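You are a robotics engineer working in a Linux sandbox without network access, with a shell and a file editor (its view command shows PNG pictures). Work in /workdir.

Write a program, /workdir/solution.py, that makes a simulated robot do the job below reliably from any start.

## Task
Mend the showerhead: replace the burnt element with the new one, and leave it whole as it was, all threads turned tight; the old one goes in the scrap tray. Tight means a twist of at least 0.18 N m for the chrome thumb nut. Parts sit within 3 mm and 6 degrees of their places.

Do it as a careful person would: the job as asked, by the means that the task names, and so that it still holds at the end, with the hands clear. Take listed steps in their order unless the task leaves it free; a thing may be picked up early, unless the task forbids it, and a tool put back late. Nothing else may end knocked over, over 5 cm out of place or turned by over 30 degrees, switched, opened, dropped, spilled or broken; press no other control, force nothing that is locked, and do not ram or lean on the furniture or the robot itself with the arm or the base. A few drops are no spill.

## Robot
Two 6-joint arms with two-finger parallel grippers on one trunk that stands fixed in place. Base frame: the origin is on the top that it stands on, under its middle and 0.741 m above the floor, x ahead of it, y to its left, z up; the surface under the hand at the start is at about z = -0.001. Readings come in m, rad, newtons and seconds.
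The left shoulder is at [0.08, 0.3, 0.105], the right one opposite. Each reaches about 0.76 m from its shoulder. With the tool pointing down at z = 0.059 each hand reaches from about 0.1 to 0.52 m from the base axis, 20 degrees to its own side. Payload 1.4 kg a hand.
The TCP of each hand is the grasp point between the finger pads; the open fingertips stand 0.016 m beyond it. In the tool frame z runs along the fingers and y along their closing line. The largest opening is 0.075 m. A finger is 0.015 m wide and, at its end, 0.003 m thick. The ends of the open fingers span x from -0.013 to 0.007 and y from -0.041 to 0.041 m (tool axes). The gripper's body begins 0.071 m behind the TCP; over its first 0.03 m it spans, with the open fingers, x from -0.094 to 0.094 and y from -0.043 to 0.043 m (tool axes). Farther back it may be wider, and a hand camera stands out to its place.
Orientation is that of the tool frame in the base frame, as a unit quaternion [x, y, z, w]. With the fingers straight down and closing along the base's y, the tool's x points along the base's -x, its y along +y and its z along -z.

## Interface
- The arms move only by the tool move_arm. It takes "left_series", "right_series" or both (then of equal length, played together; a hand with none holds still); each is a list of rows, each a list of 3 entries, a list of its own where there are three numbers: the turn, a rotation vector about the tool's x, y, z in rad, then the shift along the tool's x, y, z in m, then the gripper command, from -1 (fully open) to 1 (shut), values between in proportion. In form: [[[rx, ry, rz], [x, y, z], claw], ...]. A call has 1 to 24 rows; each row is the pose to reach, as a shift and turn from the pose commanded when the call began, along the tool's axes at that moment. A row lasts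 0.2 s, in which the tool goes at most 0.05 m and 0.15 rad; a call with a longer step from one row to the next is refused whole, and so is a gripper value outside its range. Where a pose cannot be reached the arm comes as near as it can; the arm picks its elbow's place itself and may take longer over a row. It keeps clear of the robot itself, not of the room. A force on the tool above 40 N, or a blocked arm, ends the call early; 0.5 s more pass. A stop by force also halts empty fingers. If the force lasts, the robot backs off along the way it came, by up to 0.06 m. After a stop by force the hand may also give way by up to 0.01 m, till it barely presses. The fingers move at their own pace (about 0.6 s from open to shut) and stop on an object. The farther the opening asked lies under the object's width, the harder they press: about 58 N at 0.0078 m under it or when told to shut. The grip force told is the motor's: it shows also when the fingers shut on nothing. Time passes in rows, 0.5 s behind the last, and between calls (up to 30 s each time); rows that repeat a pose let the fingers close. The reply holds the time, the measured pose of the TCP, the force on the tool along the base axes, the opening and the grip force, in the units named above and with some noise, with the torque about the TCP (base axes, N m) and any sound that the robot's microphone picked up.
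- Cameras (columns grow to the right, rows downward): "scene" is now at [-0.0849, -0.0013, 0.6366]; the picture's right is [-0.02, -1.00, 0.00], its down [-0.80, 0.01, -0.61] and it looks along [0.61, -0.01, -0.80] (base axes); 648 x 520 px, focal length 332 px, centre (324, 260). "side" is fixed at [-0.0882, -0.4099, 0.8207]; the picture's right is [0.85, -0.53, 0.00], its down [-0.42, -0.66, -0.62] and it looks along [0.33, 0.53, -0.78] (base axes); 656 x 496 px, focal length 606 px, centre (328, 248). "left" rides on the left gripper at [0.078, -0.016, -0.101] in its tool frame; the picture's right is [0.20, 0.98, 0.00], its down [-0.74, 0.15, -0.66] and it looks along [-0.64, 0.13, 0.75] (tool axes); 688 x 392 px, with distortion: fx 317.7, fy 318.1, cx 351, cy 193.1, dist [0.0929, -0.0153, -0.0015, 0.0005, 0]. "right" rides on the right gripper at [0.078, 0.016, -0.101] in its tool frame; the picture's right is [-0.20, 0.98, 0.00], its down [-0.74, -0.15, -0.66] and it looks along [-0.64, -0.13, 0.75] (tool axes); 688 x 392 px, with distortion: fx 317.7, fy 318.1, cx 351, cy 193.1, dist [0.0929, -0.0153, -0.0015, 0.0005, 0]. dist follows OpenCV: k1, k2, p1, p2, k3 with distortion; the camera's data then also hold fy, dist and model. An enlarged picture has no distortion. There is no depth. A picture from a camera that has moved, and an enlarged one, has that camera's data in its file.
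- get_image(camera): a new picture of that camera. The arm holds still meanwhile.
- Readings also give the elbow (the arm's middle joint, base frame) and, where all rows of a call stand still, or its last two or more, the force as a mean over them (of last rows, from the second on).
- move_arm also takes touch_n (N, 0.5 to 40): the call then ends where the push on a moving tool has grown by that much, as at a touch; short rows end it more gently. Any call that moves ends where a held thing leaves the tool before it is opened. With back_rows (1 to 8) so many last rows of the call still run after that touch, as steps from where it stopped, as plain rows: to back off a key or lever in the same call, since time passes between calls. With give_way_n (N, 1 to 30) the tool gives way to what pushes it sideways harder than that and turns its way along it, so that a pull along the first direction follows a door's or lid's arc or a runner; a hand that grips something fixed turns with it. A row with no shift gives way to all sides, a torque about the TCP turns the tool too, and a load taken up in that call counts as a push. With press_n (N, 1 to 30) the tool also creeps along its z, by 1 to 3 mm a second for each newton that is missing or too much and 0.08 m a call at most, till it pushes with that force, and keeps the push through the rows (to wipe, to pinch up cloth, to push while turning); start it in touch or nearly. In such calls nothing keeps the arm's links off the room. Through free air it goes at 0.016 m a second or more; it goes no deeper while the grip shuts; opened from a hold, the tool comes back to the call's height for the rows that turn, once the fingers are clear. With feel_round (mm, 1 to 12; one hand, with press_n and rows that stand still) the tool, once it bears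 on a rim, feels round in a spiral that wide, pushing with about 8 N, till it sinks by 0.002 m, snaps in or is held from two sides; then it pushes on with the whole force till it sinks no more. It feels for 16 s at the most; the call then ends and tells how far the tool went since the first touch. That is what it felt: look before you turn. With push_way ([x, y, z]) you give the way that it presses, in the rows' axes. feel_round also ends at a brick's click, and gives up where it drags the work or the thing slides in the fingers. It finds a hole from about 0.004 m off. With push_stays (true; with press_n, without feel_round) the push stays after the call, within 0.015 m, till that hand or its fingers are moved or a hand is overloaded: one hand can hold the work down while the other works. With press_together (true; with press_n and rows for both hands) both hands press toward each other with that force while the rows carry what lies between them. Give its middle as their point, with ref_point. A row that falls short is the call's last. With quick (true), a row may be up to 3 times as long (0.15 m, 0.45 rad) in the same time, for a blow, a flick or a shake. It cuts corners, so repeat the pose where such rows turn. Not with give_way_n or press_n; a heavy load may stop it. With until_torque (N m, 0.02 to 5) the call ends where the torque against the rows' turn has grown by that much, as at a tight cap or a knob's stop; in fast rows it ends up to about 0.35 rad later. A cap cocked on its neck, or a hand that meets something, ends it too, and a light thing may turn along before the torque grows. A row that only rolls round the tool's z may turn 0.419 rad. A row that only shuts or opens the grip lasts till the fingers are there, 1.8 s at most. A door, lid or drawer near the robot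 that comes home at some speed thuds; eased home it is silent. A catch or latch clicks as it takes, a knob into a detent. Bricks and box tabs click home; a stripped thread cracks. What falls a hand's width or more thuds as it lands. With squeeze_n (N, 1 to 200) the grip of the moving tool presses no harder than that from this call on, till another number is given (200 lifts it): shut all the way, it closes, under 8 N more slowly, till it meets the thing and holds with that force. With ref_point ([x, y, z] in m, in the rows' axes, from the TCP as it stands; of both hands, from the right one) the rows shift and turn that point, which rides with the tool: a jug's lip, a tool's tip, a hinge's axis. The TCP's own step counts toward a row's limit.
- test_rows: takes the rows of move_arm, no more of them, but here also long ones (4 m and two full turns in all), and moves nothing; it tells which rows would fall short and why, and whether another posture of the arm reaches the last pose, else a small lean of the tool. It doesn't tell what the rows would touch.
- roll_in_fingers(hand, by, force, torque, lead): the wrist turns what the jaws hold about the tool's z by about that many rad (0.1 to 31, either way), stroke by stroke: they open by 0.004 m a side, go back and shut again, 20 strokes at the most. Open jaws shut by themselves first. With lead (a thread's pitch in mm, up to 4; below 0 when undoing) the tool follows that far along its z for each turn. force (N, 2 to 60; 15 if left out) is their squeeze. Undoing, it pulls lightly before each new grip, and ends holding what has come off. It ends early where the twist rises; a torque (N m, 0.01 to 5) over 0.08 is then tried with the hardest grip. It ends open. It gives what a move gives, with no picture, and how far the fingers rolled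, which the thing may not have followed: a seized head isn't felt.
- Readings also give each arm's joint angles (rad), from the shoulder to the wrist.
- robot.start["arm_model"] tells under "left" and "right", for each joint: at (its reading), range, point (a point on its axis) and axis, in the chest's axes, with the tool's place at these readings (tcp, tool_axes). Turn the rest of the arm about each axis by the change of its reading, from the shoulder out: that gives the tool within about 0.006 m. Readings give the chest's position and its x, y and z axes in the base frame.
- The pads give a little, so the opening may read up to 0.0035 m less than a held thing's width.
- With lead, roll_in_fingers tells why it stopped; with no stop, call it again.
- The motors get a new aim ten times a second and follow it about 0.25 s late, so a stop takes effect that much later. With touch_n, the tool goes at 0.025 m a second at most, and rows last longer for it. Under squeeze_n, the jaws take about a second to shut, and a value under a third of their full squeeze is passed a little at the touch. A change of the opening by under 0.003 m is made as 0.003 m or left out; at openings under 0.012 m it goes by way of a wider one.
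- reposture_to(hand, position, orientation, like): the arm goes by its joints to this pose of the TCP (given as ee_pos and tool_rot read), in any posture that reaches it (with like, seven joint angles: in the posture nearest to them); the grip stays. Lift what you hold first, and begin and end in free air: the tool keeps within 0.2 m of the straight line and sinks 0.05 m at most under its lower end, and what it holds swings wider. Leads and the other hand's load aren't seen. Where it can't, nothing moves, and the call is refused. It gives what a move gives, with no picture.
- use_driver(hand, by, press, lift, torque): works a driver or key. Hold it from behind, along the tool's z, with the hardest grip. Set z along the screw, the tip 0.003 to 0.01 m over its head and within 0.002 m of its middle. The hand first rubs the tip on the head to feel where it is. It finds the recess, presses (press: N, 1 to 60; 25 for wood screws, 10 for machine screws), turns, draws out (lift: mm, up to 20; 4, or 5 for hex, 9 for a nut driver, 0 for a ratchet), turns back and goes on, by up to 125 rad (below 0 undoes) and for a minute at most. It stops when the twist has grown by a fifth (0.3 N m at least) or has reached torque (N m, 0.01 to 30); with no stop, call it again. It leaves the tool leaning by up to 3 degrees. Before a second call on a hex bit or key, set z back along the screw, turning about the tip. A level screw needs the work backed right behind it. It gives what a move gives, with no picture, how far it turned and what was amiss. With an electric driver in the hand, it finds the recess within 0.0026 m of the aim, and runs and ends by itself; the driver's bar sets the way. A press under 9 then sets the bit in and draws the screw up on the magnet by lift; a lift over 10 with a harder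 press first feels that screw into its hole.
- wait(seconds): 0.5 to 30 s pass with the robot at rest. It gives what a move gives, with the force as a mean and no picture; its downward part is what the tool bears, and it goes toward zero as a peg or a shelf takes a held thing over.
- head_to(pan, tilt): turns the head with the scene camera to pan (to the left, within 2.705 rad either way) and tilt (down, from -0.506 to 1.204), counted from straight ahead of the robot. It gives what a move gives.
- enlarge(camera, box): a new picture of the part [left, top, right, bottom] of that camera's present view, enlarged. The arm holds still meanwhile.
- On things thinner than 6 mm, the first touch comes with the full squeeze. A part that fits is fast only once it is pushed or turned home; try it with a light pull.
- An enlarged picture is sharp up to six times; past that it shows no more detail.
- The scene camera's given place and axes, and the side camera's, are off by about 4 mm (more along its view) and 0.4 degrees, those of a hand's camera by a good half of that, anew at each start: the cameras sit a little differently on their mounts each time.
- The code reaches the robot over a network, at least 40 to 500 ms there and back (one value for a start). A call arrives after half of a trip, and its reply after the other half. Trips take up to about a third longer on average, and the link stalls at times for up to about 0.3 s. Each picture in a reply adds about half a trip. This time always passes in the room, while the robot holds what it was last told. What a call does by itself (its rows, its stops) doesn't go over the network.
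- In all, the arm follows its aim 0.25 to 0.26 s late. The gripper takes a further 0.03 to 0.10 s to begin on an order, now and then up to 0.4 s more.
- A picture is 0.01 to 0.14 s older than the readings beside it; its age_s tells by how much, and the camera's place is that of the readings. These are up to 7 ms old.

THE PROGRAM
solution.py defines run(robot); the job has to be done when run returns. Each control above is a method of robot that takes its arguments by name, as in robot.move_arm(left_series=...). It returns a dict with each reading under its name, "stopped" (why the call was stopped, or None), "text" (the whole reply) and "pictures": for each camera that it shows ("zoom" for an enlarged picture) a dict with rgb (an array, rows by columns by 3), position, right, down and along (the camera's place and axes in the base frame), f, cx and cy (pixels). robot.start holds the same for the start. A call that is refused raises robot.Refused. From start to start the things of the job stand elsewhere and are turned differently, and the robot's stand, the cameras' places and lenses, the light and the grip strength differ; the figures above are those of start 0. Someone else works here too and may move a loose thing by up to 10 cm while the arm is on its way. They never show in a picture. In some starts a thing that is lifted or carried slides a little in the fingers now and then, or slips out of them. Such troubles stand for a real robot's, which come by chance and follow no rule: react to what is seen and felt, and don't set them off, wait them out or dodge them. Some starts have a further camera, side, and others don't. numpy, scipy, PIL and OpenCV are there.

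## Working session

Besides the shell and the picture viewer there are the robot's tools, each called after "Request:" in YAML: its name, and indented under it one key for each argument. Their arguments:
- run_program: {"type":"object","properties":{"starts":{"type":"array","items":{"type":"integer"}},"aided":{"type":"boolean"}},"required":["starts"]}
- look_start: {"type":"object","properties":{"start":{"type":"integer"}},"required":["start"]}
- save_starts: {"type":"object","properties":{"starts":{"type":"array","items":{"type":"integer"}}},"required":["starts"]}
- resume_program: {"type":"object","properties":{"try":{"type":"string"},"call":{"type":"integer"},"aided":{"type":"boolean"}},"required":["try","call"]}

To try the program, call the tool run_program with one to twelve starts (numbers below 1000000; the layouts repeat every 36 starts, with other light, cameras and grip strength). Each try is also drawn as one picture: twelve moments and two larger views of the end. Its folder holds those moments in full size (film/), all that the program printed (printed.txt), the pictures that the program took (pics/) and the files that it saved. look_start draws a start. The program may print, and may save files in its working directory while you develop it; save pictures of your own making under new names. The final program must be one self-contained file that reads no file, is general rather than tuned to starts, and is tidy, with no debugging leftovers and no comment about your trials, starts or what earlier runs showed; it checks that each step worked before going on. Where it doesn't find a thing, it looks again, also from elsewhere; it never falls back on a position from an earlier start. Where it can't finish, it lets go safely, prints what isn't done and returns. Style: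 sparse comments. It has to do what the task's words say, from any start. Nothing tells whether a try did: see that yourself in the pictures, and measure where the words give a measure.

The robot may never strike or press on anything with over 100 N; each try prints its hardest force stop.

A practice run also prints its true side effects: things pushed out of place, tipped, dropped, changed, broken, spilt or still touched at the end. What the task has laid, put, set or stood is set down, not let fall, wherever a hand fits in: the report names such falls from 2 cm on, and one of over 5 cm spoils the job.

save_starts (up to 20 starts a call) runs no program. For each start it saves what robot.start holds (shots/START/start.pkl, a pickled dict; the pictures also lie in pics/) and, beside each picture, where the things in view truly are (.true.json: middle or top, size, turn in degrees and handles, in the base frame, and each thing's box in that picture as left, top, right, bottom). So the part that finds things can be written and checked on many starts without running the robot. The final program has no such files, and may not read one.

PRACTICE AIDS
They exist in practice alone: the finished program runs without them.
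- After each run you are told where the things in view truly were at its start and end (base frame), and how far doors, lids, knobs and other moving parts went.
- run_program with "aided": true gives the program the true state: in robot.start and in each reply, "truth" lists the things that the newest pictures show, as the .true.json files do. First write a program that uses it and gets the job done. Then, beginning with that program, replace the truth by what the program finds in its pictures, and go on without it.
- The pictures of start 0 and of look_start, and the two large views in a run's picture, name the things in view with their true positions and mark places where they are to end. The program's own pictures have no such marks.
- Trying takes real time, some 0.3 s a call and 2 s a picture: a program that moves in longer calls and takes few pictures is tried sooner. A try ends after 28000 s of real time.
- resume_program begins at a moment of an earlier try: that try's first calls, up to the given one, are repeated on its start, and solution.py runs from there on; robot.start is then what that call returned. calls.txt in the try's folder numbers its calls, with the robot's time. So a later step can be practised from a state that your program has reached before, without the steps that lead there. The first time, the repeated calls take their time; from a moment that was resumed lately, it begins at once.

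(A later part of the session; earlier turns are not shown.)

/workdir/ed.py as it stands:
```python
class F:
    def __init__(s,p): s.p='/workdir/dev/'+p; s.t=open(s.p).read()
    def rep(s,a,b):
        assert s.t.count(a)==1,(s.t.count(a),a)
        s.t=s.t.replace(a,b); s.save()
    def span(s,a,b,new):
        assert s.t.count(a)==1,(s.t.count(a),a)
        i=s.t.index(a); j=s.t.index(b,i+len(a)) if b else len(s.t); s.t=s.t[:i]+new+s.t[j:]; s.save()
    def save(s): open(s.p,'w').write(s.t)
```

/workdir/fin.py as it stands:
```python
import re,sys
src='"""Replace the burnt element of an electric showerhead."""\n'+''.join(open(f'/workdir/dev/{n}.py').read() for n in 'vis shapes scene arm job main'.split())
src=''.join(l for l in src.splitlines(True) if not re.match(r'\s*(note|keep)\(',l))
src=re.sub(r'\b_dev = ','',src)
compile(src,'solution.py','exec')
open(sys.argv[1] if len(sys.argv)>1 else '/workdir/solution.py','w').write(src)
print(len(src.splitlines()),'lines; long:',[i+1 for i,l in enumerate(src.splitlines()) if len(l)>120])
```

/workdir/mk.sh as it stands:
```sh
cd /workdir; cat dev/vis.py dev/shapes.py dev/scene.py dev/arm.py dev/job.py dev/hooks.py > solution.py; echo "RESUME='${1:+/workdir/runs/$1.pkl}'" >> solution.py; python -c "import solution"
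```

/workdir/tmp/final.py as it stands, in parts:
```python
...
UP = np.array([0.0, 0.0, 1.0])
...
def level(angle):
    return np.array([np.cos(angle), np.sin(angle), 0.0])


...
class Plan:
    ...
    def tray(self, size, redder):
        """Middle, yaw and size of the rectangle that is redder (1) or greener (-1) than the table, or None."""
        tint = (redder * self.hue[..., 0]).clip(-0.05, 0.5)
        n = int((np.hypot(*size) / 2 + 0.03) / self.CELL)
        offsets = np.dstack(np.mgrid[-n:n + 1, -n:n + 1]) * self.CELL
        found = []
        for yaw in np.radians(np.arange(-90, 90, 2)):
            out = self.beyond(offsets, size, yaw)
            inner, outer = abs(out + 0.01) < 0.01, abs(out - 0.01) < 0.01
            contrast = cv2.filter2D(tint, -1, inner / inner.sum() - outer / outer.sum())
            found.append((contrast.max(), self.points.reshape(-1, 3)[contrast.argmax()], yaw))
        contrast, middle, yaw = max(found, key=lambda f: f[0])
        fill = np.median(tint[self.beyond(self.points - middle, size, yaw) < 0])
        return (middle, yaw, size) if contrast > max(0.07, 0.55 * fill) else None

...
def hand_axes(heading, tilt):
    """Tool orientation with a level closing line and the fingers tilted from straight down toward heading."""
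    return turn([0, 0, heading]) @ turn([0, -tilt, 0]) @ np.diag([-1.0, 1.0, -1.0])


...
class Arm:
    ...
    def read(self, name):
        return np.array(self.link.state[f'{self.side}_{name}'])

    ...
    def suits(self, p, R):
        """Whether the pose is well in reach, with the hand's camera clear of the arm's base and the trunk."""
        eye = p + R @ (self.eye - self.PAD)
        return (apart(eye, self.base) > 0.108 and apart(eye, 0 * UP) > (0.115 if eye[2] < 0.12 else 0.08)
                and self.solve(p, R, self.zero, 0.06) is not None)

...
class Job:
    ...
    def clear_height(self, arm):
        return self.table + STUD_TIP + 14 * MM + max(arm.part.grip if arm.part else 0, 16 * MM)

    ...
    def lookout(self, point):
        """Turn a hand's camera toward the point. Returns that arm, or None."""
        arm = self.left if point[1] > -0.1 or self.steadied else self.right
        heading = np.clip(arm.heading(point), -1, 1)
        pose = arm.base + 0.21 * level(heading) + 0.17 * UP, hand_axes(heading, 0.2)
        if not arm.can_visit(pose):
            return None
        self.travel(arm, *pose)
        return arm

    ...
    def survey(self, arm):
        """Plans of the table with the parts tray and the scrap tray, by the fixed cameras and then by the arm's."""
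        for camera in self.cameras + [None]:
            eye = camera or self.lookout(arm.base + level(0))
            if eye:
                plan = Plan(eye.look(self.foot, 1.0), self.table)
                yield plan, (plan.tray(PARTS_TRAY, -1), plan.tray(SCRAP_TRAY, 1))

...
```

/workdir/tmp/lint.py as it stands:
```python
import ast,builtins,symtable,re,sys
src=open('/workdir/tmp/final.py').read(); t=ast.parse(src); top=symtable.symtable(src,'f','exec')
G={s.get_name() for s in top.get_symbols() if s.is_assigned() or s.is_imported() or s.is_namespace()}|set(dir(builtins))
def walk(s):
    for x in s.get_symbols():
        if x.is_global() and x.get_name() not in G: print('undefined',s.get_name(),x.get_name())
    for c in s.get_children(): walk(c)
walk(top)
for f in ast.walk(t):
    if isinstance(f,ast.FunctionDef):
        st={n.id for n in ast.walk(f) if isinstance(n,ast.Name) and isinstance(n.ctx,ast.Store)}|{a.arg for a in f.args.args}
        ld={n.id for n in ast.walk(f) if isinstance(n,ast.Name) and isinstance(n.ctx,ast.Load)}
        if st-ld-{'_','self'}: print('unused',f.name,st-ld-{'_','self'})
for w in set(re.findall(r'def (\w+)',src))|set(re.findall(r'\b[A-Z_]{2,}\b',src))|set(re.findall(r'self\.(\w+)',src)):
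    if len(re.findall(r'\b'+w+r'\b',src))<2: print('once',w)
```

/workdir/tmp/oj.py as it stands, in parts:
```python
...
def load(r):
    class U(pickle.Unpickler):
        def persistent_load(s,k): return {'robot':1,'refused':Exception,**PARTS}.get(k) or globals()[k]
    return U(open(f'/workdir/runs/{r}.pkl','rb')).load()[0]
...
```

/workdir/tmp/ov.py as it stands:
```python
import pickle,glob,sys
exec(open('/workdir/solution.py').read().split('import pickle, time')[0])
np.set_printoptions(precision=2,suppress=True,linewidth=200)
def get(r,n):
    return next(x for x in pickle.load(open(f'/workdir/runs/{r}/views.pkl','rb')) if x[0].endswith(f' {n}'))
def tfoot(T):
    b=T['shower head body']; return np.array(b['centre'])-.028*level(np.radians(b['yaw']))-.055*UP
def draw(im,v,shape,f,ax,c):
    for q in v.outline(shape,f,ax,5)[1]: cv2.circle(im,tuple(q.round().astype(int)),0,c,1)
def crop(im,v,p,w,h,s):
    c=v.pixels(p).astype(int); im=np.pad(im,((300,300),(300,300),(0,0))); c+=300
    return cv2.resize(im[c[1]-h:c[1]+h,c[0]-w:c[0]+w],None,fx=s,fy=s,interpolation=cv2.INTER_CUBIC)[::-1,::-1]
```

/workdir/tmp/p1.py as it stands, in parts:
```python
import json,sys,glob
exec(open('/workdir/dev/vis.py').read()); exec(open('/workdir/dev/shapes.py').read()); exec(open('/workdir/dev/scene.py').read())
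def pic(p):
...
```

```bash
cd /workdir && cat tmp/oj.py; cat dev/arm.py
```

```text
exec(open('/workdir/tmp/ov.py').read())
def note(*a): pass
def tr(*a): return ''
PARTS={p.name:p for p in (OLD,NEW,CHAMBER,PLATE,NUT)}
def load(r):
    class U(pickle.Unpickler):
        def persistent_load(s,k): return {'robot':1,'refused':Exception,**PARTS}.get(k) or globals()[k]
    return U(open(f'/workdir/runs/{r}.pkl','rb')).load()[0]
Arm.unhindered=lambda s,p:True


class Trouble(Exception):
    pass


class Stopped(Trouble):
    pass


def turn_between(a, b):
    """Rotation vector from orientation a to orientation b, in base axes."""
    return Rot.from_matrix(b @ a.T).as_rotvec()


def between(start, end, pace, spin, least=0.0):
    """Evenly spaced poses after start, up to end."""
    swing = turn_between(start[1], end[1])
    n = int(max(np.linalg.norm(end[0] - start[0]) / pace, np.linalg.norm(swing) / spin, least)) + 1
    return [(start[0] + t * (end[0] - start[0]), turn(t * swing) @ start[1]) for t in np.arange(1, n + 1) / n]


def hand_axes(heading, tilt):
    """Tool orientation with a level closing line and the fingers tilted from straight down toward heading."""
    return turn([0, 0, heading]) @ turn([0, -tilt, 0]) @ np.diag([-1.0, 1.0, -1.0])


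class Link:
    """The robot and its newest readings."""

    def __init__(self, robot):
        self.robot = robot
        self.state = dict(robot.start)
        self.heard = ''

    def call(self, name, **arguments):
        reply = getattr(self.robot, name)(**arguments)
        self.state.update(reply)
        self.heard += str(reply.get('heard', ''))
        return reply

    def move(self, series, **options):
        """Play the poses given for each arm."""
        for arm, poses in series.items():
            options.update(arm.rows(poses))
        reply = self.call('move_arm', **options)
        short = 'out of reach' in reply['text']
        for arm, poses in series.items():
            arm.sent = poses[-1]
            if reply['stopped'] or short:
                arm.give_in(strained=not reply['stopped'])
        if reply['stopped']:
            raise Stopped(reply['stopped'])
        if short:
            note('SHORT', [(k, v) for k, v in reply.items() if 'out of reach' in k])
            raise Trouble('a move fell short')

    def enlarge(self, camera, pinhole, point, radius):
        """Enlarged picture of a ball given in the camera's axes."""
        size = np.array(pinhole['rgb'].shape[1::-1], float)
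        depth = max(point[2], 0.03)
        half = size * np.clip(pinhole['f'] * radius / depth / size[1], 0.07, 0.5)
        middle = np.clip(pinhole['f'] * point[:2] / depth + [pinhole['cx'], pinhole['cy']], half, size - half)
        box = np.r_[middle - half, middle + half].round(1).clip(0, np.r_[size, size])
        return self.call('enlarge', camera=camera, box=box.tolist())['pictures']['zoom']


class Camera:
    """A camera that stands still. Its shift brings it into agreement with the arms."""

    def __init__(self, link, name):
        self.link, self.name, self.shift = link, name, np.zeros(3)
        self.pinhole = link.call('get_image', camera=name)['pictures'][name]

    def look(self, point, radius):
        eye, axes = camera_pose(self.pinhole)
        picture = self.link.enlarge(self.name, self.pinhole, axes @ (point - eye - self.shift), radius)
        return View(picture, shift=self.shift)


class Arm:
    """One arm. Its poses are those of the fingertip pads, with the readings corrected by the calibration."""

    JOINTS = [0, 1, 3, 4, 5, 6]
    FRICTION = np.array([8, 8.4, 8.4, 24, 20, 15]) * 1e-3
    STIFFNESS = np.array([80, 80, 80, 10, 10, 10])
    SCATTER = np.array([1, 1.2, 1.2, 1.5, 1.5, 10]) * 1e-3
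    OPEN, SWING, PAD, CLEAR_SIGHT = 75 * MM, 0.35, 7 * MM * UP, np.array([-0.46, 0, 0.89])
    BLADE = np.array([(6.3, 8), (-4.5, 8), (-22, -11), (-41, -31), (-60, -52), (-95, -62), (-97, -78),
                      (6.3, -78), (6.3, -58), (6.3, -36), (6.3, -14), (-30, -55)]) * MM

    def __init__(self, link, side):
        self.link, self.side = link, side
        model = link.state['arm_model'][side]
        chest = np.array(link.state['chest position'])
        self.zero, self.limits, self.axes, points = (np.array(model[k])[self.JOINTS]
                                                     for k in ('at', 'range', 'axis', 'point'))
        self.axes, self.points = unit(self.axes), points + chest
        self.tool = np.array(model['tcp']) + chest, Rot.from_matrix(np.transpose(model['tool_axes'])).as_matrix()
        self.base = self.points[0] * [1, 1, 0]
        self.pinhole = link.state['pictures'][side]
        eye, axes = camera_pose(self.pinhole)
        self.eye, self.sight = (eye - self.read('ee_pos')) @ self.tool[1], axes @ self.tool[1]
        self.mount = np.zeros(3)
        self.error = np.zeros(8)
        self.learnt = np.zeros((2, 6))
        self.burden = 0.0
        self.goal = self.zero.copy()
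        self.sent = self.tool
        self.width = self.OPEN
        self.part = None

    def read(self, name):
        return np.array(self.link.state[f'{self.side}_{name}'])

    def chain(self, q):
        spin, shift, axes, points = np.eye(3), np.zeros(3), [], []
        for axis, point, step in zip(self.axes, self.points, turn(self.axes * (q - self.zero)[:, None])):
            axes.append(spin @ axis)
            points.append(spin @ point + shift)
            spin, shift = spin @ step, shift + spin @ (point - step @ point)
        return spin @ self.tool[0] + shift, spin @ self.tool[1], np.array(axes), np.array(points)

    def jacobian(self, q, tip=np.zeros(3)):
        p, _, axes, points = self.chain(q)
        return np.vstack([np.cross(axes, p + tip - points).T, axes.T])

    def load(self, q):
        """Joint torques from the arm's own weight."""
        p, _, axes, points = self.chain(q)
        masses = [(1.2, points[2], 2), (1.0, points[3], 3), (0.9, (2 * points[5] + p) / 3, 6)]
        return -9.8 * sum(m * np.cross(axes, at - points)[:, 2] * (np.arange(6) < n) for m, at, n in masses)

    def drag(self, q):
        """How far each joint's command must lead it to stop at q, moving backward and forward."""
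        load = self.load(q)
        bias = self.burden * self.jacobian(q)[2] / self.STIFFNESS - 0.0007 * load
        return bias + np.outer([-1, 1], self.FRICTION + 0.0025 * abs(load)) + self.learnt

    def learn(self, way, miss, gain):
        """Correct the leads by what the joints that moved have missed."""
        self.learnt += gain * miss * abs(way) * np.where(np.outer([-1, 1], way) > 0, 1, 0.3)
        self.learnt = self.learnt.clip(-0.018, 0.018)

    def true_pose(self, q):
        p, R = self.chain(q + self.error[:6] + self.load(q) * np.repeat(self.error[6:], 3))[:2]
        return p + R @ self.PAD, R

    def solve(self, p, R, seed, margin):
        """Joint readings that give this pose, or None."""
        q = np.array(seed)
        for _ in range(40):
            p1, R1 = self.true_pose(q)
            miss = np.r_[p - p1, turn_between(R1, R)]
            if np.abs(miss).max() < 2e-5:
                return q if np.all((q > self.limits[:, 0] + margin) & (q < self.limits[:, 1] - margin)) else None
            jac = self.jacobian(q)
            step = np.linalg.solve(jac.T @ jac + 1e-5 * np.eye(6), jac.T @ miss)
            q += step * min(1, 0.4 / np.abs(step).max())
        return None

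    def joints(self):
        """Joint readings, sharpened by the finer reading of the TCP."""
        q = self.read('joint angles')[self.JOINTS]
        return q + np.linalg.pinv(self.jacobian(q)[:3]) @ (self.read('ee_pos') - self.chain(q)[0])

    def pose(self):
        return self.true_pose(self.joints())

    def aim(self):
        return self.true_pose(self.goal)

    def heading(self, point):
        return np.arctan2(*(point - self.base)[1::-1])

    def correction(self, q):
        """Turn and shift from the camera's pose as read to its true one."""
        (p0, R0), (p1, R1) = self.chain(q)[:2], self.true_pose(q)
        return R1 @ R0.T, p1 + R1 @ (self.mount - self.PAD) - R1 @ R0.T @ p0

    def picture(self, point, radius):
        p, R = self.pose()
        seen_at = self.sight @ ((point - p) @ R + self.PAD - self.eye - self.mount)
        return self.link.enlarge(self.side, self.pinhole, seen_at, radius)

    def look(self, point, radius):
        return View(self.picture(point, radius), *self.correction(self.joints()))

    def find_mount(self):
        """Find how the camera sits on the hand from the open fingers in its view."""
        p, R = self.chain(self.joints())[:2]
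        view = View(self.picture(self.pose()[0], 40 * MM), R.T, -p @ R)
        shift, _, score = view.search(Fingertips(), np.zeros(3), UP, 8 * MM, 1e-5, np.arange(-9, 10, 3) * MM)
        if score > 0.4:
            self.mount = -shift
        return score > 0.4

    def rows(self, poses):
        p0, R0 = self.sent
        claw = float(1 - 2 * self.width / self.OPEN)
        rows = [[(turn_between(R0, R) @ R0).tolist(), ((p - p0) @ R0).tolist(), claw] for p, R in poses]
        return {f'{self.side}_series': rows}

    def give_in(self, strained=False):
        """Take up the pose at which a move broke off; motors that still strain tell where they aim."""
        self.goal = self.joints()
        torques = np.r_[self.read('force'), self.read('torque')] @ self.jacobian(self.goal)
        self.sent = self.chain(self.goal - strained * torques / self.STIFFNESS)[:2]

    def play(self, path, **options):
        poses = [self.sent]
        for q in path:
            poses += between(poses[-1], self.chain(q)[:2], 48 * MM, 0.148)
        for i in range(1, len(poses), 24):
            self.link.move({self: poses[i:i + 24]}, **options)

    def unhindered(self, path):
        """Whether the robot's own body leaves room for this joint path."""
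        poses = [self.chain(q)[:2] for q in path[::-(len(path) // 24 + 1)][::-1]]
        return 'fall short' not in self.link.call('test_rows', **self.rows(poses))['text']

    def reposture(self, p, R):
        """Go by the joints, which also makes the commanded pose known."""
        q = self.reach(p, R, self.zero)
        p, R = self.chain(q)[:2]
        reply = self.link.call('reposture_to', hand=self.side, position=p.tolist(),
                               orientation=Rot.from_matrix(R).as_quat().tolist(), like=np.insert(q, 2, 0).tolist())
        self.goal, self.sent = q, (p, R)
        if reply['stopped']:
            self.give_in()
            raise Trouble(reply['stopped'])

    def reach(self, p, R, seed):
        """Joints for this pose, with the fingers tilted outward as far as the wrist needs."""
        for extra in np.arange(0, 0.8, 0.04):
            q = self.solve(p, turn(-extra * level(self.heading(p) + np.pi / 2)) @ R, seed, 0.035)
            if q is not None:
                return q
        raise Trouble(f'the {self.side} arm cannot reach {np.round(p, 3)}')

    def route(self, poses, pace=30 * MM):
        """Joint path through the poses, bending round the arm's base."""
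        path, start = [self.goal], self.aim()
        for p, R in poses:
            swing = self.heading(p) - self.heading(start[0])
            back = turn(-swing * UP)
            least = max(np.linalg.norm(p - start[0]) / pace, np.linalg.norm(turn_between(start[1], R)) / 0.13)
            steps = between((start[0] - self.base, start[1]), (back @ (p - self.base), back @ R), pace, 0.13, least)
            for i, (p1, R1) in enumerate(steps, 1):
                forth = turn(swing * i / len(steps) * UP)
                path.append(self.reach(self.base + forth @ p1, forth @ R1, path[-1]))
            start = p, R
        return path

    def hull(self, p, R, opening):
        """Points on the fingers and round the camera."""
        x, z = self.BLADE.T
        outer = opening / 2 + np.minimum(5.4 * MM - 0.3 * z, 23 * MM)
        camera = self.eye - self.PAD + list(itertools.product((-17 * MM, 17 * MM), repeat=3))
        return p + np.vstack([np.c_[x, outer, z], np.c_[x, -outer, z], camera]) @ R.T

    def suits(self, p, R):
        """Whether the pose is well in reach, with the hand's camera clear of the arm's base and the trunk."""
        eye = p + R @ (self.eye - self.PAD)
        return (apart(eye, self.base) > 0.108 and apart(eye, 0 * UP) > (0.115 if eye[2] < 0.12 else 0.08)
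                and self.solve(p, R, self.zero, 0.06) is not None)

    def can_visit(self, *poses, burdens=()):
        """Whether the hand can come down through these poses and bear these loads at the last one."""
        if not all(self.suits(*pose) for pose in poses):
            return False
        p, R = poses[0]
        try:
            path = self.route([(np.r_[p[:2], max(p[2], 0.15)], R), *poses], 60 * MM)
        except Trouble:
            return False
        loaded = [path[-1] + burden * self.jacobian(path[-1])[2] / self.STIFFNESS for burden in burdens]
        return self.unhindered(path) and all(self.unhindered(path + [q]) for q in loaded)

    def follow(self, path, free=True, **options):
        """Run a joint path, leading each joint by its friction, and come to rest in the middle of the dead band."""
        if np.abs(np.subtract(path, path[0])).max() > 0.1 and not self.unhindered(path):
            raise Trouble(f'the {self.side} arm has no room to move')
        rows, lead = [], np.zeros(6)
        for before, q in zip(path, path[1:]):
            way = np.clip((q - before) * (len(path) - 1) / 0.004, -1, 1)
            lead += np.clip(way - lead, -0.5, 0.5)
            back, forth = self.drag(q)
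            rows.append(q + (back * (1 - lead) + forth * (1 + lead)) / 2)
        rows += [q + (back * (1 - way) + forth * (1 + way)) / 2] * 4 + [q + (back + forth) / 2]
        self.goal, start = q, self.joints()
        self.play(rows, **options)
        if free:
            end = self.joints()
            self.learn(np.trunc(way) * (abs(end - start) > 0.004), q - end, 0.5)

    def move(self, p, R=None, pace=30 * MM, free=True, **options):
        """Returns how far above its aim the hand came to rest."""
        self.follow(self.route([(p, self.aim()[1] if R is None else R)], pace), free, **options)
        return self.pose()[0][2] - p[2]

    def sidle(self, p, R, drop=0.0):
        """Come to the pose from the left, so that the base joint's play always lies the same way."""
        self.move(p + 6 * MM * level(self.heading(p) + np.pi / 2) + drop * UP, R, 8 * MM)
        self.move(p, R, 3 * MM)

    def trim(self, tolerance=1 * MM, tip=np.zeros(3), tries=10):
        """Nudge the fewest joints past their friction till the point at tip from the hand is where it is aimed."""
        weight, learnt = np.array([1, 1, 0.4, 0.04, 0.04, 0.02]), self.learnt.copy()
        for _ in range(tries):
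            q = self.joints()
            jac = self.jacobian(q, tip) * weight[:, None]
            miss = jac @ (self.goal - q)
            if np.linalg.norm(miss) < tolerance:
                return True
            plans = []
            for used in itertools.islice(itertools.product((0, 1), repeat=6), 1, None):
                step = np.linalg.lstsq(jac * used, miss, rcond=None)[0] * used
                scatter = ((jac * used * self.SCATTER) ** 2).sum()
                plans.append((((jac @ step - miss) ** 2).sum() + scatter, step))
            step = min(plans, key=lambda plan: plan[0])[1]
            back, forth = self.drag(q)
            middle = (back + forth) / 2
            self.play([q + step + np.select([step > 0, step < 0], [forth, back], middle)] * 5 + [q + step + middle])
            moved = self.joints() - q
            self.learn(np.sign(step), step - moved + 0.0015 * np.sign(step) * (abs(moved) < abs(step) / 3), 0.7)
        self.learnt = learnt
        return False

    def fingers(self, width, force=None):
        self.width = width
        self.link.move({self: [self.sent] * 2}, **({'squeeze_n': force} if force else {}))

    def grips(self, width):
        return self.width == 0 and abs(self.read('grip_width') - width) < 4.5 * MM
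```

```bash
cd /workdir && ./mk.sh >/dev/null 2>&1; cat > tmp/t10.py <<'E'
exec(open('/workdir/tmp/oj.py').read())
J=load('043_start13/c3'); a=J.right
for t in (0,.05,.1,.15,.2):
    print(t,[(r,z) for r in (.19,.2,.21,.22) for z in (.14,.15,.16,.17) if a.suits(a.base+r*level(.4)+z*UP,hand_axes(.4,t))])
E
python tmp/t10.py
```

```text
0 [(0.19, 0.14), (0.19, 0.15), (0.19, 0.16), (0.2, 0.14), (0.2, 0.15), (0.2, 0.16), (0.21, 0.14), (0.21, 0.15), (0.21, 0.16), (0.22, 0.14), (0.22, 0.15), (0.22, 0.16)]
0.05 [(0.2, 0.14), (0.2, 0.15), (0.2, 0.16), (0.2, 0.17), (0.21, 0.14), (0.21, 0.15), (0.21, 0.16), (0.21, 0.17), (0.22, 0.14), (0.22, 0.15), (0.22, 0.16), (0.22, 0.17)]
0.1 [(0.2, 0.14), (0.2, 0.15), (0.2, 0.16), (0.2, 0.17), (0.21, 0.14), (0.21, 0.15), (0.21, 0.16), (0.21, 0.17), (0.22, 0.14), (0.22, 0.15), (0.22, 0.16), (0.22, 0.17)]
0.15 [(0.21, 0.14), (0.21, 0.15), (0.21, 0.16), (0.21, 0.17), (0.22, 0.14), (0.22, 0.15), (0.22, 0.16), (0.22, 0.17)]
0.2 [(0.21, 0.14), (0.21, 0.15), (0.21, 0.16), (0.21, 0.17), (0.22, 0.14), (0.22, 0.15), (0.22, 0.16), (0.22, 0.17)]
```

```bash
cd /workdir && cat > tmp/e.py <<'E'
from ed import F
f=F('scene.py')
f.rep("if contrast > max(0.07, 0.55 * fill) else None","if max(0.07, 0.5 * fill) < contrast < 1.5 * fill else None")
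f=F('job.py')
f.rep("pose = arm.base + 0.21 * level(heading) + 0.17 * UP, hand_axes(heading, 0.2)","pose = arm.base + 0.2 * level(heading) + max(0.16, self.clear_height(arm)) * UP, hand_axes(heading, 0.07)")
f.rep("eye = camera or self.lookout(arm.base + level(0))","eye = camera or self.lookout(0.8 * arm.base + 0.24 * level(0))")
E
PYTHONPATH=. python tmp/e.py && python fin.py && cp solution.py tmp/final.py && python tmp/lint.py; wc -l solution.py; sed -n '/^class Job/,$p' solution.py | sed -n '125,470p'
```

```text
1639 lines; long: []
unused edges {'axis', 'eye', 'spacing'}
once run
once TCP
once INTER_AREA
once DIST_C
1639 solution.py
                    yield p, R
                    break

    def calibrate(self):
        """Fit both arms' joint offsets and sag to their cameras' views of the head."""
        shape, middle, seen = head_shape(self.stack), 70 * MM, []
        prior = np.r_[np.tile([0.03, 0.02, 0.02, 0.05, 0.05, 0.05, 0.002, 0.01], 2), [4 * MM] * 3]

        def misfit(x):
            self.left.error, self.right.error, shift = np.split(x * prior, [8, 16])
            rows = [x]
            for arm, q, centre, axis in seen:
                spin, offset = arm.correction(q)
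                miss = spin @ centre + offset - self.foot - middle * UP - shift
                rows += [miss / (0.7 * MM), (spin @ axis)[:2] / 0.005]
            return np.concatenate(rows)

        best = np.zeros(19)
        misfit(best)
        for arm in self.arms:
            count = 0
            for pose in self.viewpoints(arm):
                arm.move(*pose)
                picture, q = arm.picture(self.foot + 0.06 * UP, 0.075), arm.joints()
                spin, shift = arm.correction(q)
                play = 20 * MM if count else 50 * MM
                foot, axis, score = View(picture, spin, shift).search(shape, self.foot, UP, play, 0.08,
                                                                      np.arange(-2, 3) * play / 4)
                if score > 0.42:
                    seen.append((arm, q, (foot + middle * axis - shift) @ spin, axis @ spin))
                    best, count = least_squares(misfit, best).x, count + 1
                    misfit(best)
            self.park(arm)
            if count < 3:
                raise Trouble(f'the {arm.side} camera did not find the showerhead')
        before = self.foot
        self.locate_head()
        if apart(before, self.foot) > 3 * MM:
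            raise Trouble('the showerhead moved')
        for camera in self.cameras:
            foot, score = camera.look(self.foot + 0.05 * UP, 0.125).standing(shape, self.foot, 25 * MM, 8 * MM)
            if score > 0.42:
                camera.shift += before + (best * prior)[16:] - foot
        self.foot = before + (best * prior)[16:]
        self.table = self.foot[2]

    def get_ready(self):
        self.link.call('head_to', pan=0.0, tilt=1.0)
        for arm in self.arms:
            if not self.cameras:
                arm.reposture(arm.base + [0.3, 0, 0.17], hand_axes(0, 0.4))
            arm.fingers(arm.OPEN)
            self.park(arm)
            if not arm.find_mount():
                self.lookout(arm.base + level(0))
                arm.find_mount()
                self.park(arm)
        pictures = self.link.robot.start['pictures']
        self.cameras = [Camera(self.link, name) for name in ('scene', 'side') if name in pictures]
        self.locate_head()
        self.calibrate()

    def inspect(self, arm, finely=False):
        """Measure the head closely. Returns how far its top part stands above its seat, or None if it is missing."""
        heading, tilt = self.stance[arm]
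        R, shape = hand_axes(heading, tilt), head_shape(self.stack)
        for attempt in range(3):
            top = np.r_[self.foot[:2], self.clear_height(arm)]
            places = [top - back * level(heading) for back in np.arange(0.2 * tilt - 0.04 + 0.015 * attempt, 0, -0.01)]
            place = next((p for p in places if arm.suits(p, R)), top)
            self.travel(arm, place, R)
            if finely:
                arm.sidle(place, R)
            view = arm.look(self.foot + 0.075 * UP, 0.065)
            foot, axis, score = view.search(shape, self.foot, UP, 15 * MM, 0.03, np.arange(-8, 9, 4) * MM)
            if score > 0.35:
                break
            if attempt == 0 and not self.steadied and not self.dropped:
                self.park(arm)
                with contextlib.suppress(Trouble):
                    self.locate_head()
        else:
            return None
        self.foot, self.axis = foot, axis
        if not self.stack:
            return 0.0
        part = self.stack[-1]
        fits = [view.fit(part.shape, foot + (part.seat + h * MM) * axis, axis, 0.6 * MM, 0.01, 4) for h in range(8)]
        at, _, sure = best_first(fits)[0]
        half = part.shape.height / 2
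        ray = at + half * axis - view.eye
        height = np.linalg.lstsq(np.c_[axis, ray], view.eye - foot, rcond=None)[0][0] - half - part.seat
        if finely and part is PLATE:
            middle = foot + NUT.seat * axis + STUD.height / 2 * UP
            stud, _, score = view.search(STUD, foot + NUT.seat * axis, axis, 3 * MM, 0.01)
            if score > 0.45:
                self.foot = foot + view.on_level(view.pixels(stud + STUD.height / 2 * UP), middle[2]) - middle
        return height if sure > (0.25 if part is NUT else 0.37) else None

    def on_stud(self, arm, part):
        """Check a part that was last known at the head; one that is not on the stud is noted as lying nearby."""
        if arm.part is part or apart(self.lies.get(part, self.foot), self.foot) > 0.07:
            return False
        below = [other for other in self.stack if other is not part]
        last = self.lies.pop(part, np.r_[self.foot[:2], self.table])
        self.stack = below + [part]
        if self.inspect(arm) is None:
            self.stack, self.lies[part] = below, last
            self.dropped.add(part)
            return False
        self.dropped.discard(part)
        return True

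    def guesses(self, arm, part):
        """Where the part was last known, then look-alikes that have bare table round them."""
        last = self.lies[part]
        if apart(last, self.foot) > 0.07:
            yield last
        self.unsteady()
        if apart(last, self.foot) < 0.12:
            yield self.foot + RIM * UP
        self.park(arm)
        plan, trays = next(self.survey(arm))
        room, points = plan.room(trays)
        for upright in (False,) if part in self.dropped else (True, False):
            for spot in self.scan(part.shape, last, 0.38, upright):
                ring = abs(apart(points, spot) - part.shape.radius - 0.02) < 0.015
                if (np.sum(room[ring] > 0) > 0.3 * ring.sum()
                        and all(apart(spot, at) > shape.radius for at, shape in self.obstacles(part))):
                    yield spot
                    self.park(arm)

    def sight(self, arm, part, spot, play):
        view = arm.look(spot + part.shape.height / 2 * UP, part.shape.radius + 30 * MM)
        return view.standing(part.shape, spot, play, 5 * MM)

    def find_standing(self, arm, part, guess):
        R, above = self.approach(arm, part, guess), guess + (part.grip + 50 * MM) * UP
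        if R is None:
            return None
        tilts = np.arccos(-R[2, 2]) - np.arange(0.14, 0.7, 0.07)
        self.travel(arm, above, next((S for S in turn(np.outer(tilts, R[:, 1])) @ R if arm.can_visit((above, S))), R))
        foot, score = self.sight(arm, part, guess, 30 * MM)
        return (foot, UP) if score > 0.35 else None

    def look_round(self, arm, shape, spot):
        """Views of a spot from two sides."""
        height = max(self.clear_height(arm) - spot[2], 0.11)
        arm.fingers(arm.OPEN)
        for side in (-1, 1):
            for offset, tilt in itertools.product((0.25, 0.6, 1.0, 1.4), (0.2, 0.35, 0.5)):
                R = hand_axes(arm.heading(spot) + side * offset, tilt)
                stalk, ray = R @ (arm.eye - arm.PAD), R @ arm.CLEAR_SIGHT
                p = spot - stalk + ray * (height + stalk[2]) / ray[2]
                if arm.can_visit((p, R)):
                    self.travel(arm, p, R)
                    yield arm.look(spot + shape.height / 2 * UP, shape.radius + 70 * MM)
                    break

    def find_fallen(self, arm, part, guess):
        """The foot and axis of a part in any attitude on which two views agree, or None."""
        shape = part.shape
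        others = [at for other, at in self.lies.items() if other is not part]
        views = list(self.look_round(arm, shape, guess))
        searches = [(View.fallen, 0.42), (View.tumbled, 0.47)][int(guess[2] > self.table + 20 * MM):]
        for search, least in searches:
            fits = best_first((foot, axis, min(score, second.search(shape, foot, axis, 3 * MM, 0.03)[2]))
                              for first, second in itertools.permutations(views)
                              for foot, axis, score in search(first, shape, guess, 50 * MM)
                              if all(apart(shape.spot(foot, axis), at) > 12 * MM for at in others))
            if fits and fits[0][2] > least:
                return fits[0][:2]
        return None

    def stands(self, foot, axis):
        return axis[2] > 0.99 and foot[2] < self.table + 20 * MM

    def find(self, arm, part):
        """Look closely at a loose part. Returns its foot and axis."""
        for guess in self.guesses(arm, part):
            found = part not in self.dropped and self.stands(guess, UP) and self.find_standing(arm, part, guess)
            if not found:
                found = self.find_fallen(arm, part, guess)
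                if found and self.stands(*found):
                    found = self.find_standing(arm, part, found[0]) or found
            if found:
                self.lies[part] = part.shape.spot(*found)
                return found
        raise Trouble(f'the {part.name} was not found')

    def free_spot(self, part, margin=30 * MM):
        """A bare, flat place for the part that leaves room for those still to come off."""
        arm = self.left
        self.park(arm)
        for plan, trays in self.survey(arm):
            room, points = plan.room(trays)
            reach, side = apart(points, arm.base), points[..., 1] - self.foot[1]
            room = np.minimum(room, apart(points, self.foot) - 0.085)
            room[(reach < 0.24) | (reach > 0.43) | (side < 0.05) | (points[..., 0] < 0.22)] = 0
            for other, at in self.lies.items():
                if other is not part:
                    room = np.minimum(room, apart(points, at) - max(other.shape.radius, other.opening / 2) - 5 * MM)
            for other in (PLATE, CHAMBER, part):
                if other is part or other in self.stack and NEW not in self.stack:
                    size = max(other.shape.radius, other.opening / 2)
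                    merit = np.minimum(room - size, margin) - 0.08 * abs(reach - 0.3) - 0.02 * side
                    if other is part:
                        break
                    room = np.minimum(room, apart(points, points.reshape(-1, 3)[merit.argmax()]) - size - 5 * MM)
            for _ in range(5):
                best = np.unravel_index(merit.argmax(), merit.shape)
                R = self.approach(arm, part, points[best]) if room[best] > size + 5 * MM else None
                if R is not None:
                    return points[best], R
                merit[apart(points, points[best]) < 0.04] = -1
        raise Trouble(f'there is no room to lay the {part.name}')

    # Handling parts

    def grasp(self, arm, part, foot, R):
        arm.fingers(part.opening)
        arm.move(foot + (part.shape.height + 20 * MM) * UP, R, 15 * MM)
        arm.trim(3 * MM)
        if part in self.lies:
            found, score = self.sight(arm, part, foot, 12 * MM)
            if score < 0.27 or apart(found, foot) > 10 * MM:
                raise Trouble(f'the {part.name} is no longer where it was seen')
        arm.move(foot + part.grip * UP, R, 6 * MM)
        self.pinch(arm, part)

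    def pinch(self, arm, part, tolerance=1.2 * MM):
        if np.linalg.norm(arm.pose()[0] - arm.aim()[0]) > 11 * MM:
            raise Trouble(f'the fingers are hindered at the {part.name}')
        arm.trim(tolerance, tries=6)
        arm.fingers(0, part.squeeze)
        if not arm.grips(part.width):
            raise Trouble(f'the fingers missed the {part.name}')

    def lift(self, arm, part):
        arm.part, arm.burden = part, part.weight
        self.lies.pop(part, None)
        if part in self.stack:
            self.stack.remove(part)
        self.rise(arm)
        if apart(arm.aim()[0], self.foot) < 20 * MM:
            arm.trim(2.5 * MM, tries=4)
        if not arm.grips(part.width):
            raise Trouble(f'the {part.name} slipped out')

    def let_go(self, arm, opening):
        """Ease off before opening, so that the hand does not spring."""
        if np.linalg.norm(arm.pose()[0] - arm.aim()[0]) > 3.5 * MM or abs(arm.burden) > 1:
            arm.goal, arm.burden = arm.joints(), 0.0
            arm.play([arm.goal + arm.drag(arm.goal).mean(0)] * 2)
        arm.part, arm.burden = None, 0.0
        arm.fingers(opening)

    def lay(self, arm, spot, R, offset=None):
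        """Lower the held part till the surface bears it. The offset leads from its spot to the grip."""
        part = arm.part
        offset = part.grip * UP if offset is None else offset
        grip = spot + offset
        self.travel(arm, grip + 20 * MM * UP, R)
        if not arm.trim(3 * MM, tries=4) and arm.pose()[0][2] > grip[2] + 27 * MM:
            raise Trouble(f'something lies where the {part.name} was to go')
        for height in np.arange(12, -30, -4) * MM:
            before = arm.pose()[0][2]
            held_up = arm.move(grip + height * UP, R, 2 * MM, free=False)
            if held_up > 5 * MM and before - arm.pose()[0][2] < 1.5 * MM:
                break
        else:
            raise Trouble(f'nothing bears the {part.name}')
        self.lies[part] = arm.pose()[0] - offset
        self.let_go(arm, part.opening)
        self.rise(arm)

    def regrips(self, arm, part, foot, axis, spot):
        """Ways to grip a fallen part and to set it down nearer to upright: cost, pose to take it, pose to leave it."""
        things, lean = self.obstacles(part), np.arccos(axis[2])
        holds = list(itertools.product([part.grip] if lean < 1 else part.waists, (0, 4 * MM)))

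        def cost(p, R, ground):
            hull = arm.hull(p, R, part.opening)
            gap = min(hull[:, 2].min() - ground + 7 * MM, *(shape.gap(hull - at) for at, shape in things))
            away = wrap(np.arctan2(-R[0, 1], R[1, 1]) - arm.heading(p))
            return 0.1 * away ** 2 + abs(R[2, 1]) - 60 * min(gap, 10 * MM) if gap > 3 * MM else np.inf

        for heading, tilt, hold in itertools.product(np.arange(-1.9, 2, 0.19), np.arange(-0.7, 0.9, 0.1), holds):
            height, short = hold
            R = hand_axes(arm.heading(foot) + heading, tilt)
            skew = np.arcsin(R[:, 1] @ axis)
            R = turn(skew * unit(np.cross(axis, R[:, 1]))) @ R
            take = foot + height * axis - short * R[:, 2], R
            first = cost(*take, part.shape.spot(foot, axis)[2]) if abs(skew) < 0.15 else np.inf
            if first == np.inf:
                continue
            pivot = unit(np.cross(axis, UP)) if lean < 2.7 else take[1][:, 1]
            angles = [*(lean - np.arange(0, min(lean, 0.7), 0.16)), 0] if lean < 2 else [-1.45, -1.3, 0, 1.3, 1.45]
            for angle, away in itertools.product(angles, np.arange(-1.5, 1.6, 0.5)):
                spin = turn((arm.heading(spot) + away - arm.heading(foot) - heading) * UP) @ turn(angle * pivot)
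                after, R = spin @ axis, spin @ take[1]
                p = spot - part.shape.spot(-height * after, after) - short * R[:, 2]
                gain = abs(angle) + 0.5 * (after[2] < 0.5) * after @ level(arm.heading(spot))
                yield first + cost(p, R, spot[2]) + 0.12 * holds.index(hold) - gain, take, (p, R)

    def set_up(self, arm, part, foot, axis):
        """Move a part that cannot be gripped as it lies to a free place, turning it toward upright."""
        spot = (self.scrap_spot() if part is OLD else self.free_spot(part, 70 * MM))[0]
        suits = functools.cache(lambda *pose: arm.suits(np.array(pose[:3]), np.reshape(pose[3:], (3, 3))))
        for cost, *poses in sorted(self.regrips(arm, part, foot, axis, spot), key=lambda way: way[0]):
            if (cost < np.inf and all(suits(*p, *R.flat) for p, R in poses)
                    and all(arm.can_visit((p + 45 * MM * UP, R), (p, R)) for p, R in poses)):
                break
        else:
            raise Trouble(f'the fallen {part.name} cannot be gripped')
        (grip, R), (leave, S) = poses
        arm.fingers(part.opening)
        self.travel(arm, grip + 45 * MM * UP, R)
        arm.trim(2 * MM)
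        view = arm.look(grip, part.shape.radius + 30 * MM)
        seen, _, score = view.search(part.shape, foot, axis, 8 * MM, 0.02)
        arm.move(view.on_level(view.pixels(grip + seen - foot), grip[2]) if score > 0.3 else grip, R, 6 * MM)
        self.pinch(arm, part)
        self.lift(arm, part)
        self.lay(arm, spot, S, leave - spot)

    def bear(self, force):
        """Pull up or push down with the left hand, while the right one holds the head against a pull."""
        series = {}
        for arm, burden in ((self.left, force), (self.right, min(4 - force, 0))):
            for arm.burden in np.linspace(burden, arm.burden, 3):
                lead = arm.goal + arm.drag(arm.goal).mean(0)
                if arm.unhindered([lead]):
                    break
            poses = between(arm.sent, arm.chain(lead)[:2], 1, np.pi, 2 if force else 8)
            series[arm] = poses + poses[-1:]
        self.link.move(series)

    def comes_away(self, part):
        """Try the gripped part with a light pull; a fast one is eased back."""
        arm = self.left
        arm.burden = part.weight
        aim, start = arm.aim()[0], arm.pose()[0][2]
        for lift in (6 * MM, 14 * MM):
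            short = -arm.move(np.r_[aim[:2], start + lift], pace=3 * MM, free=False)
            if short > 2 * MM + 0.25 * lift:
```

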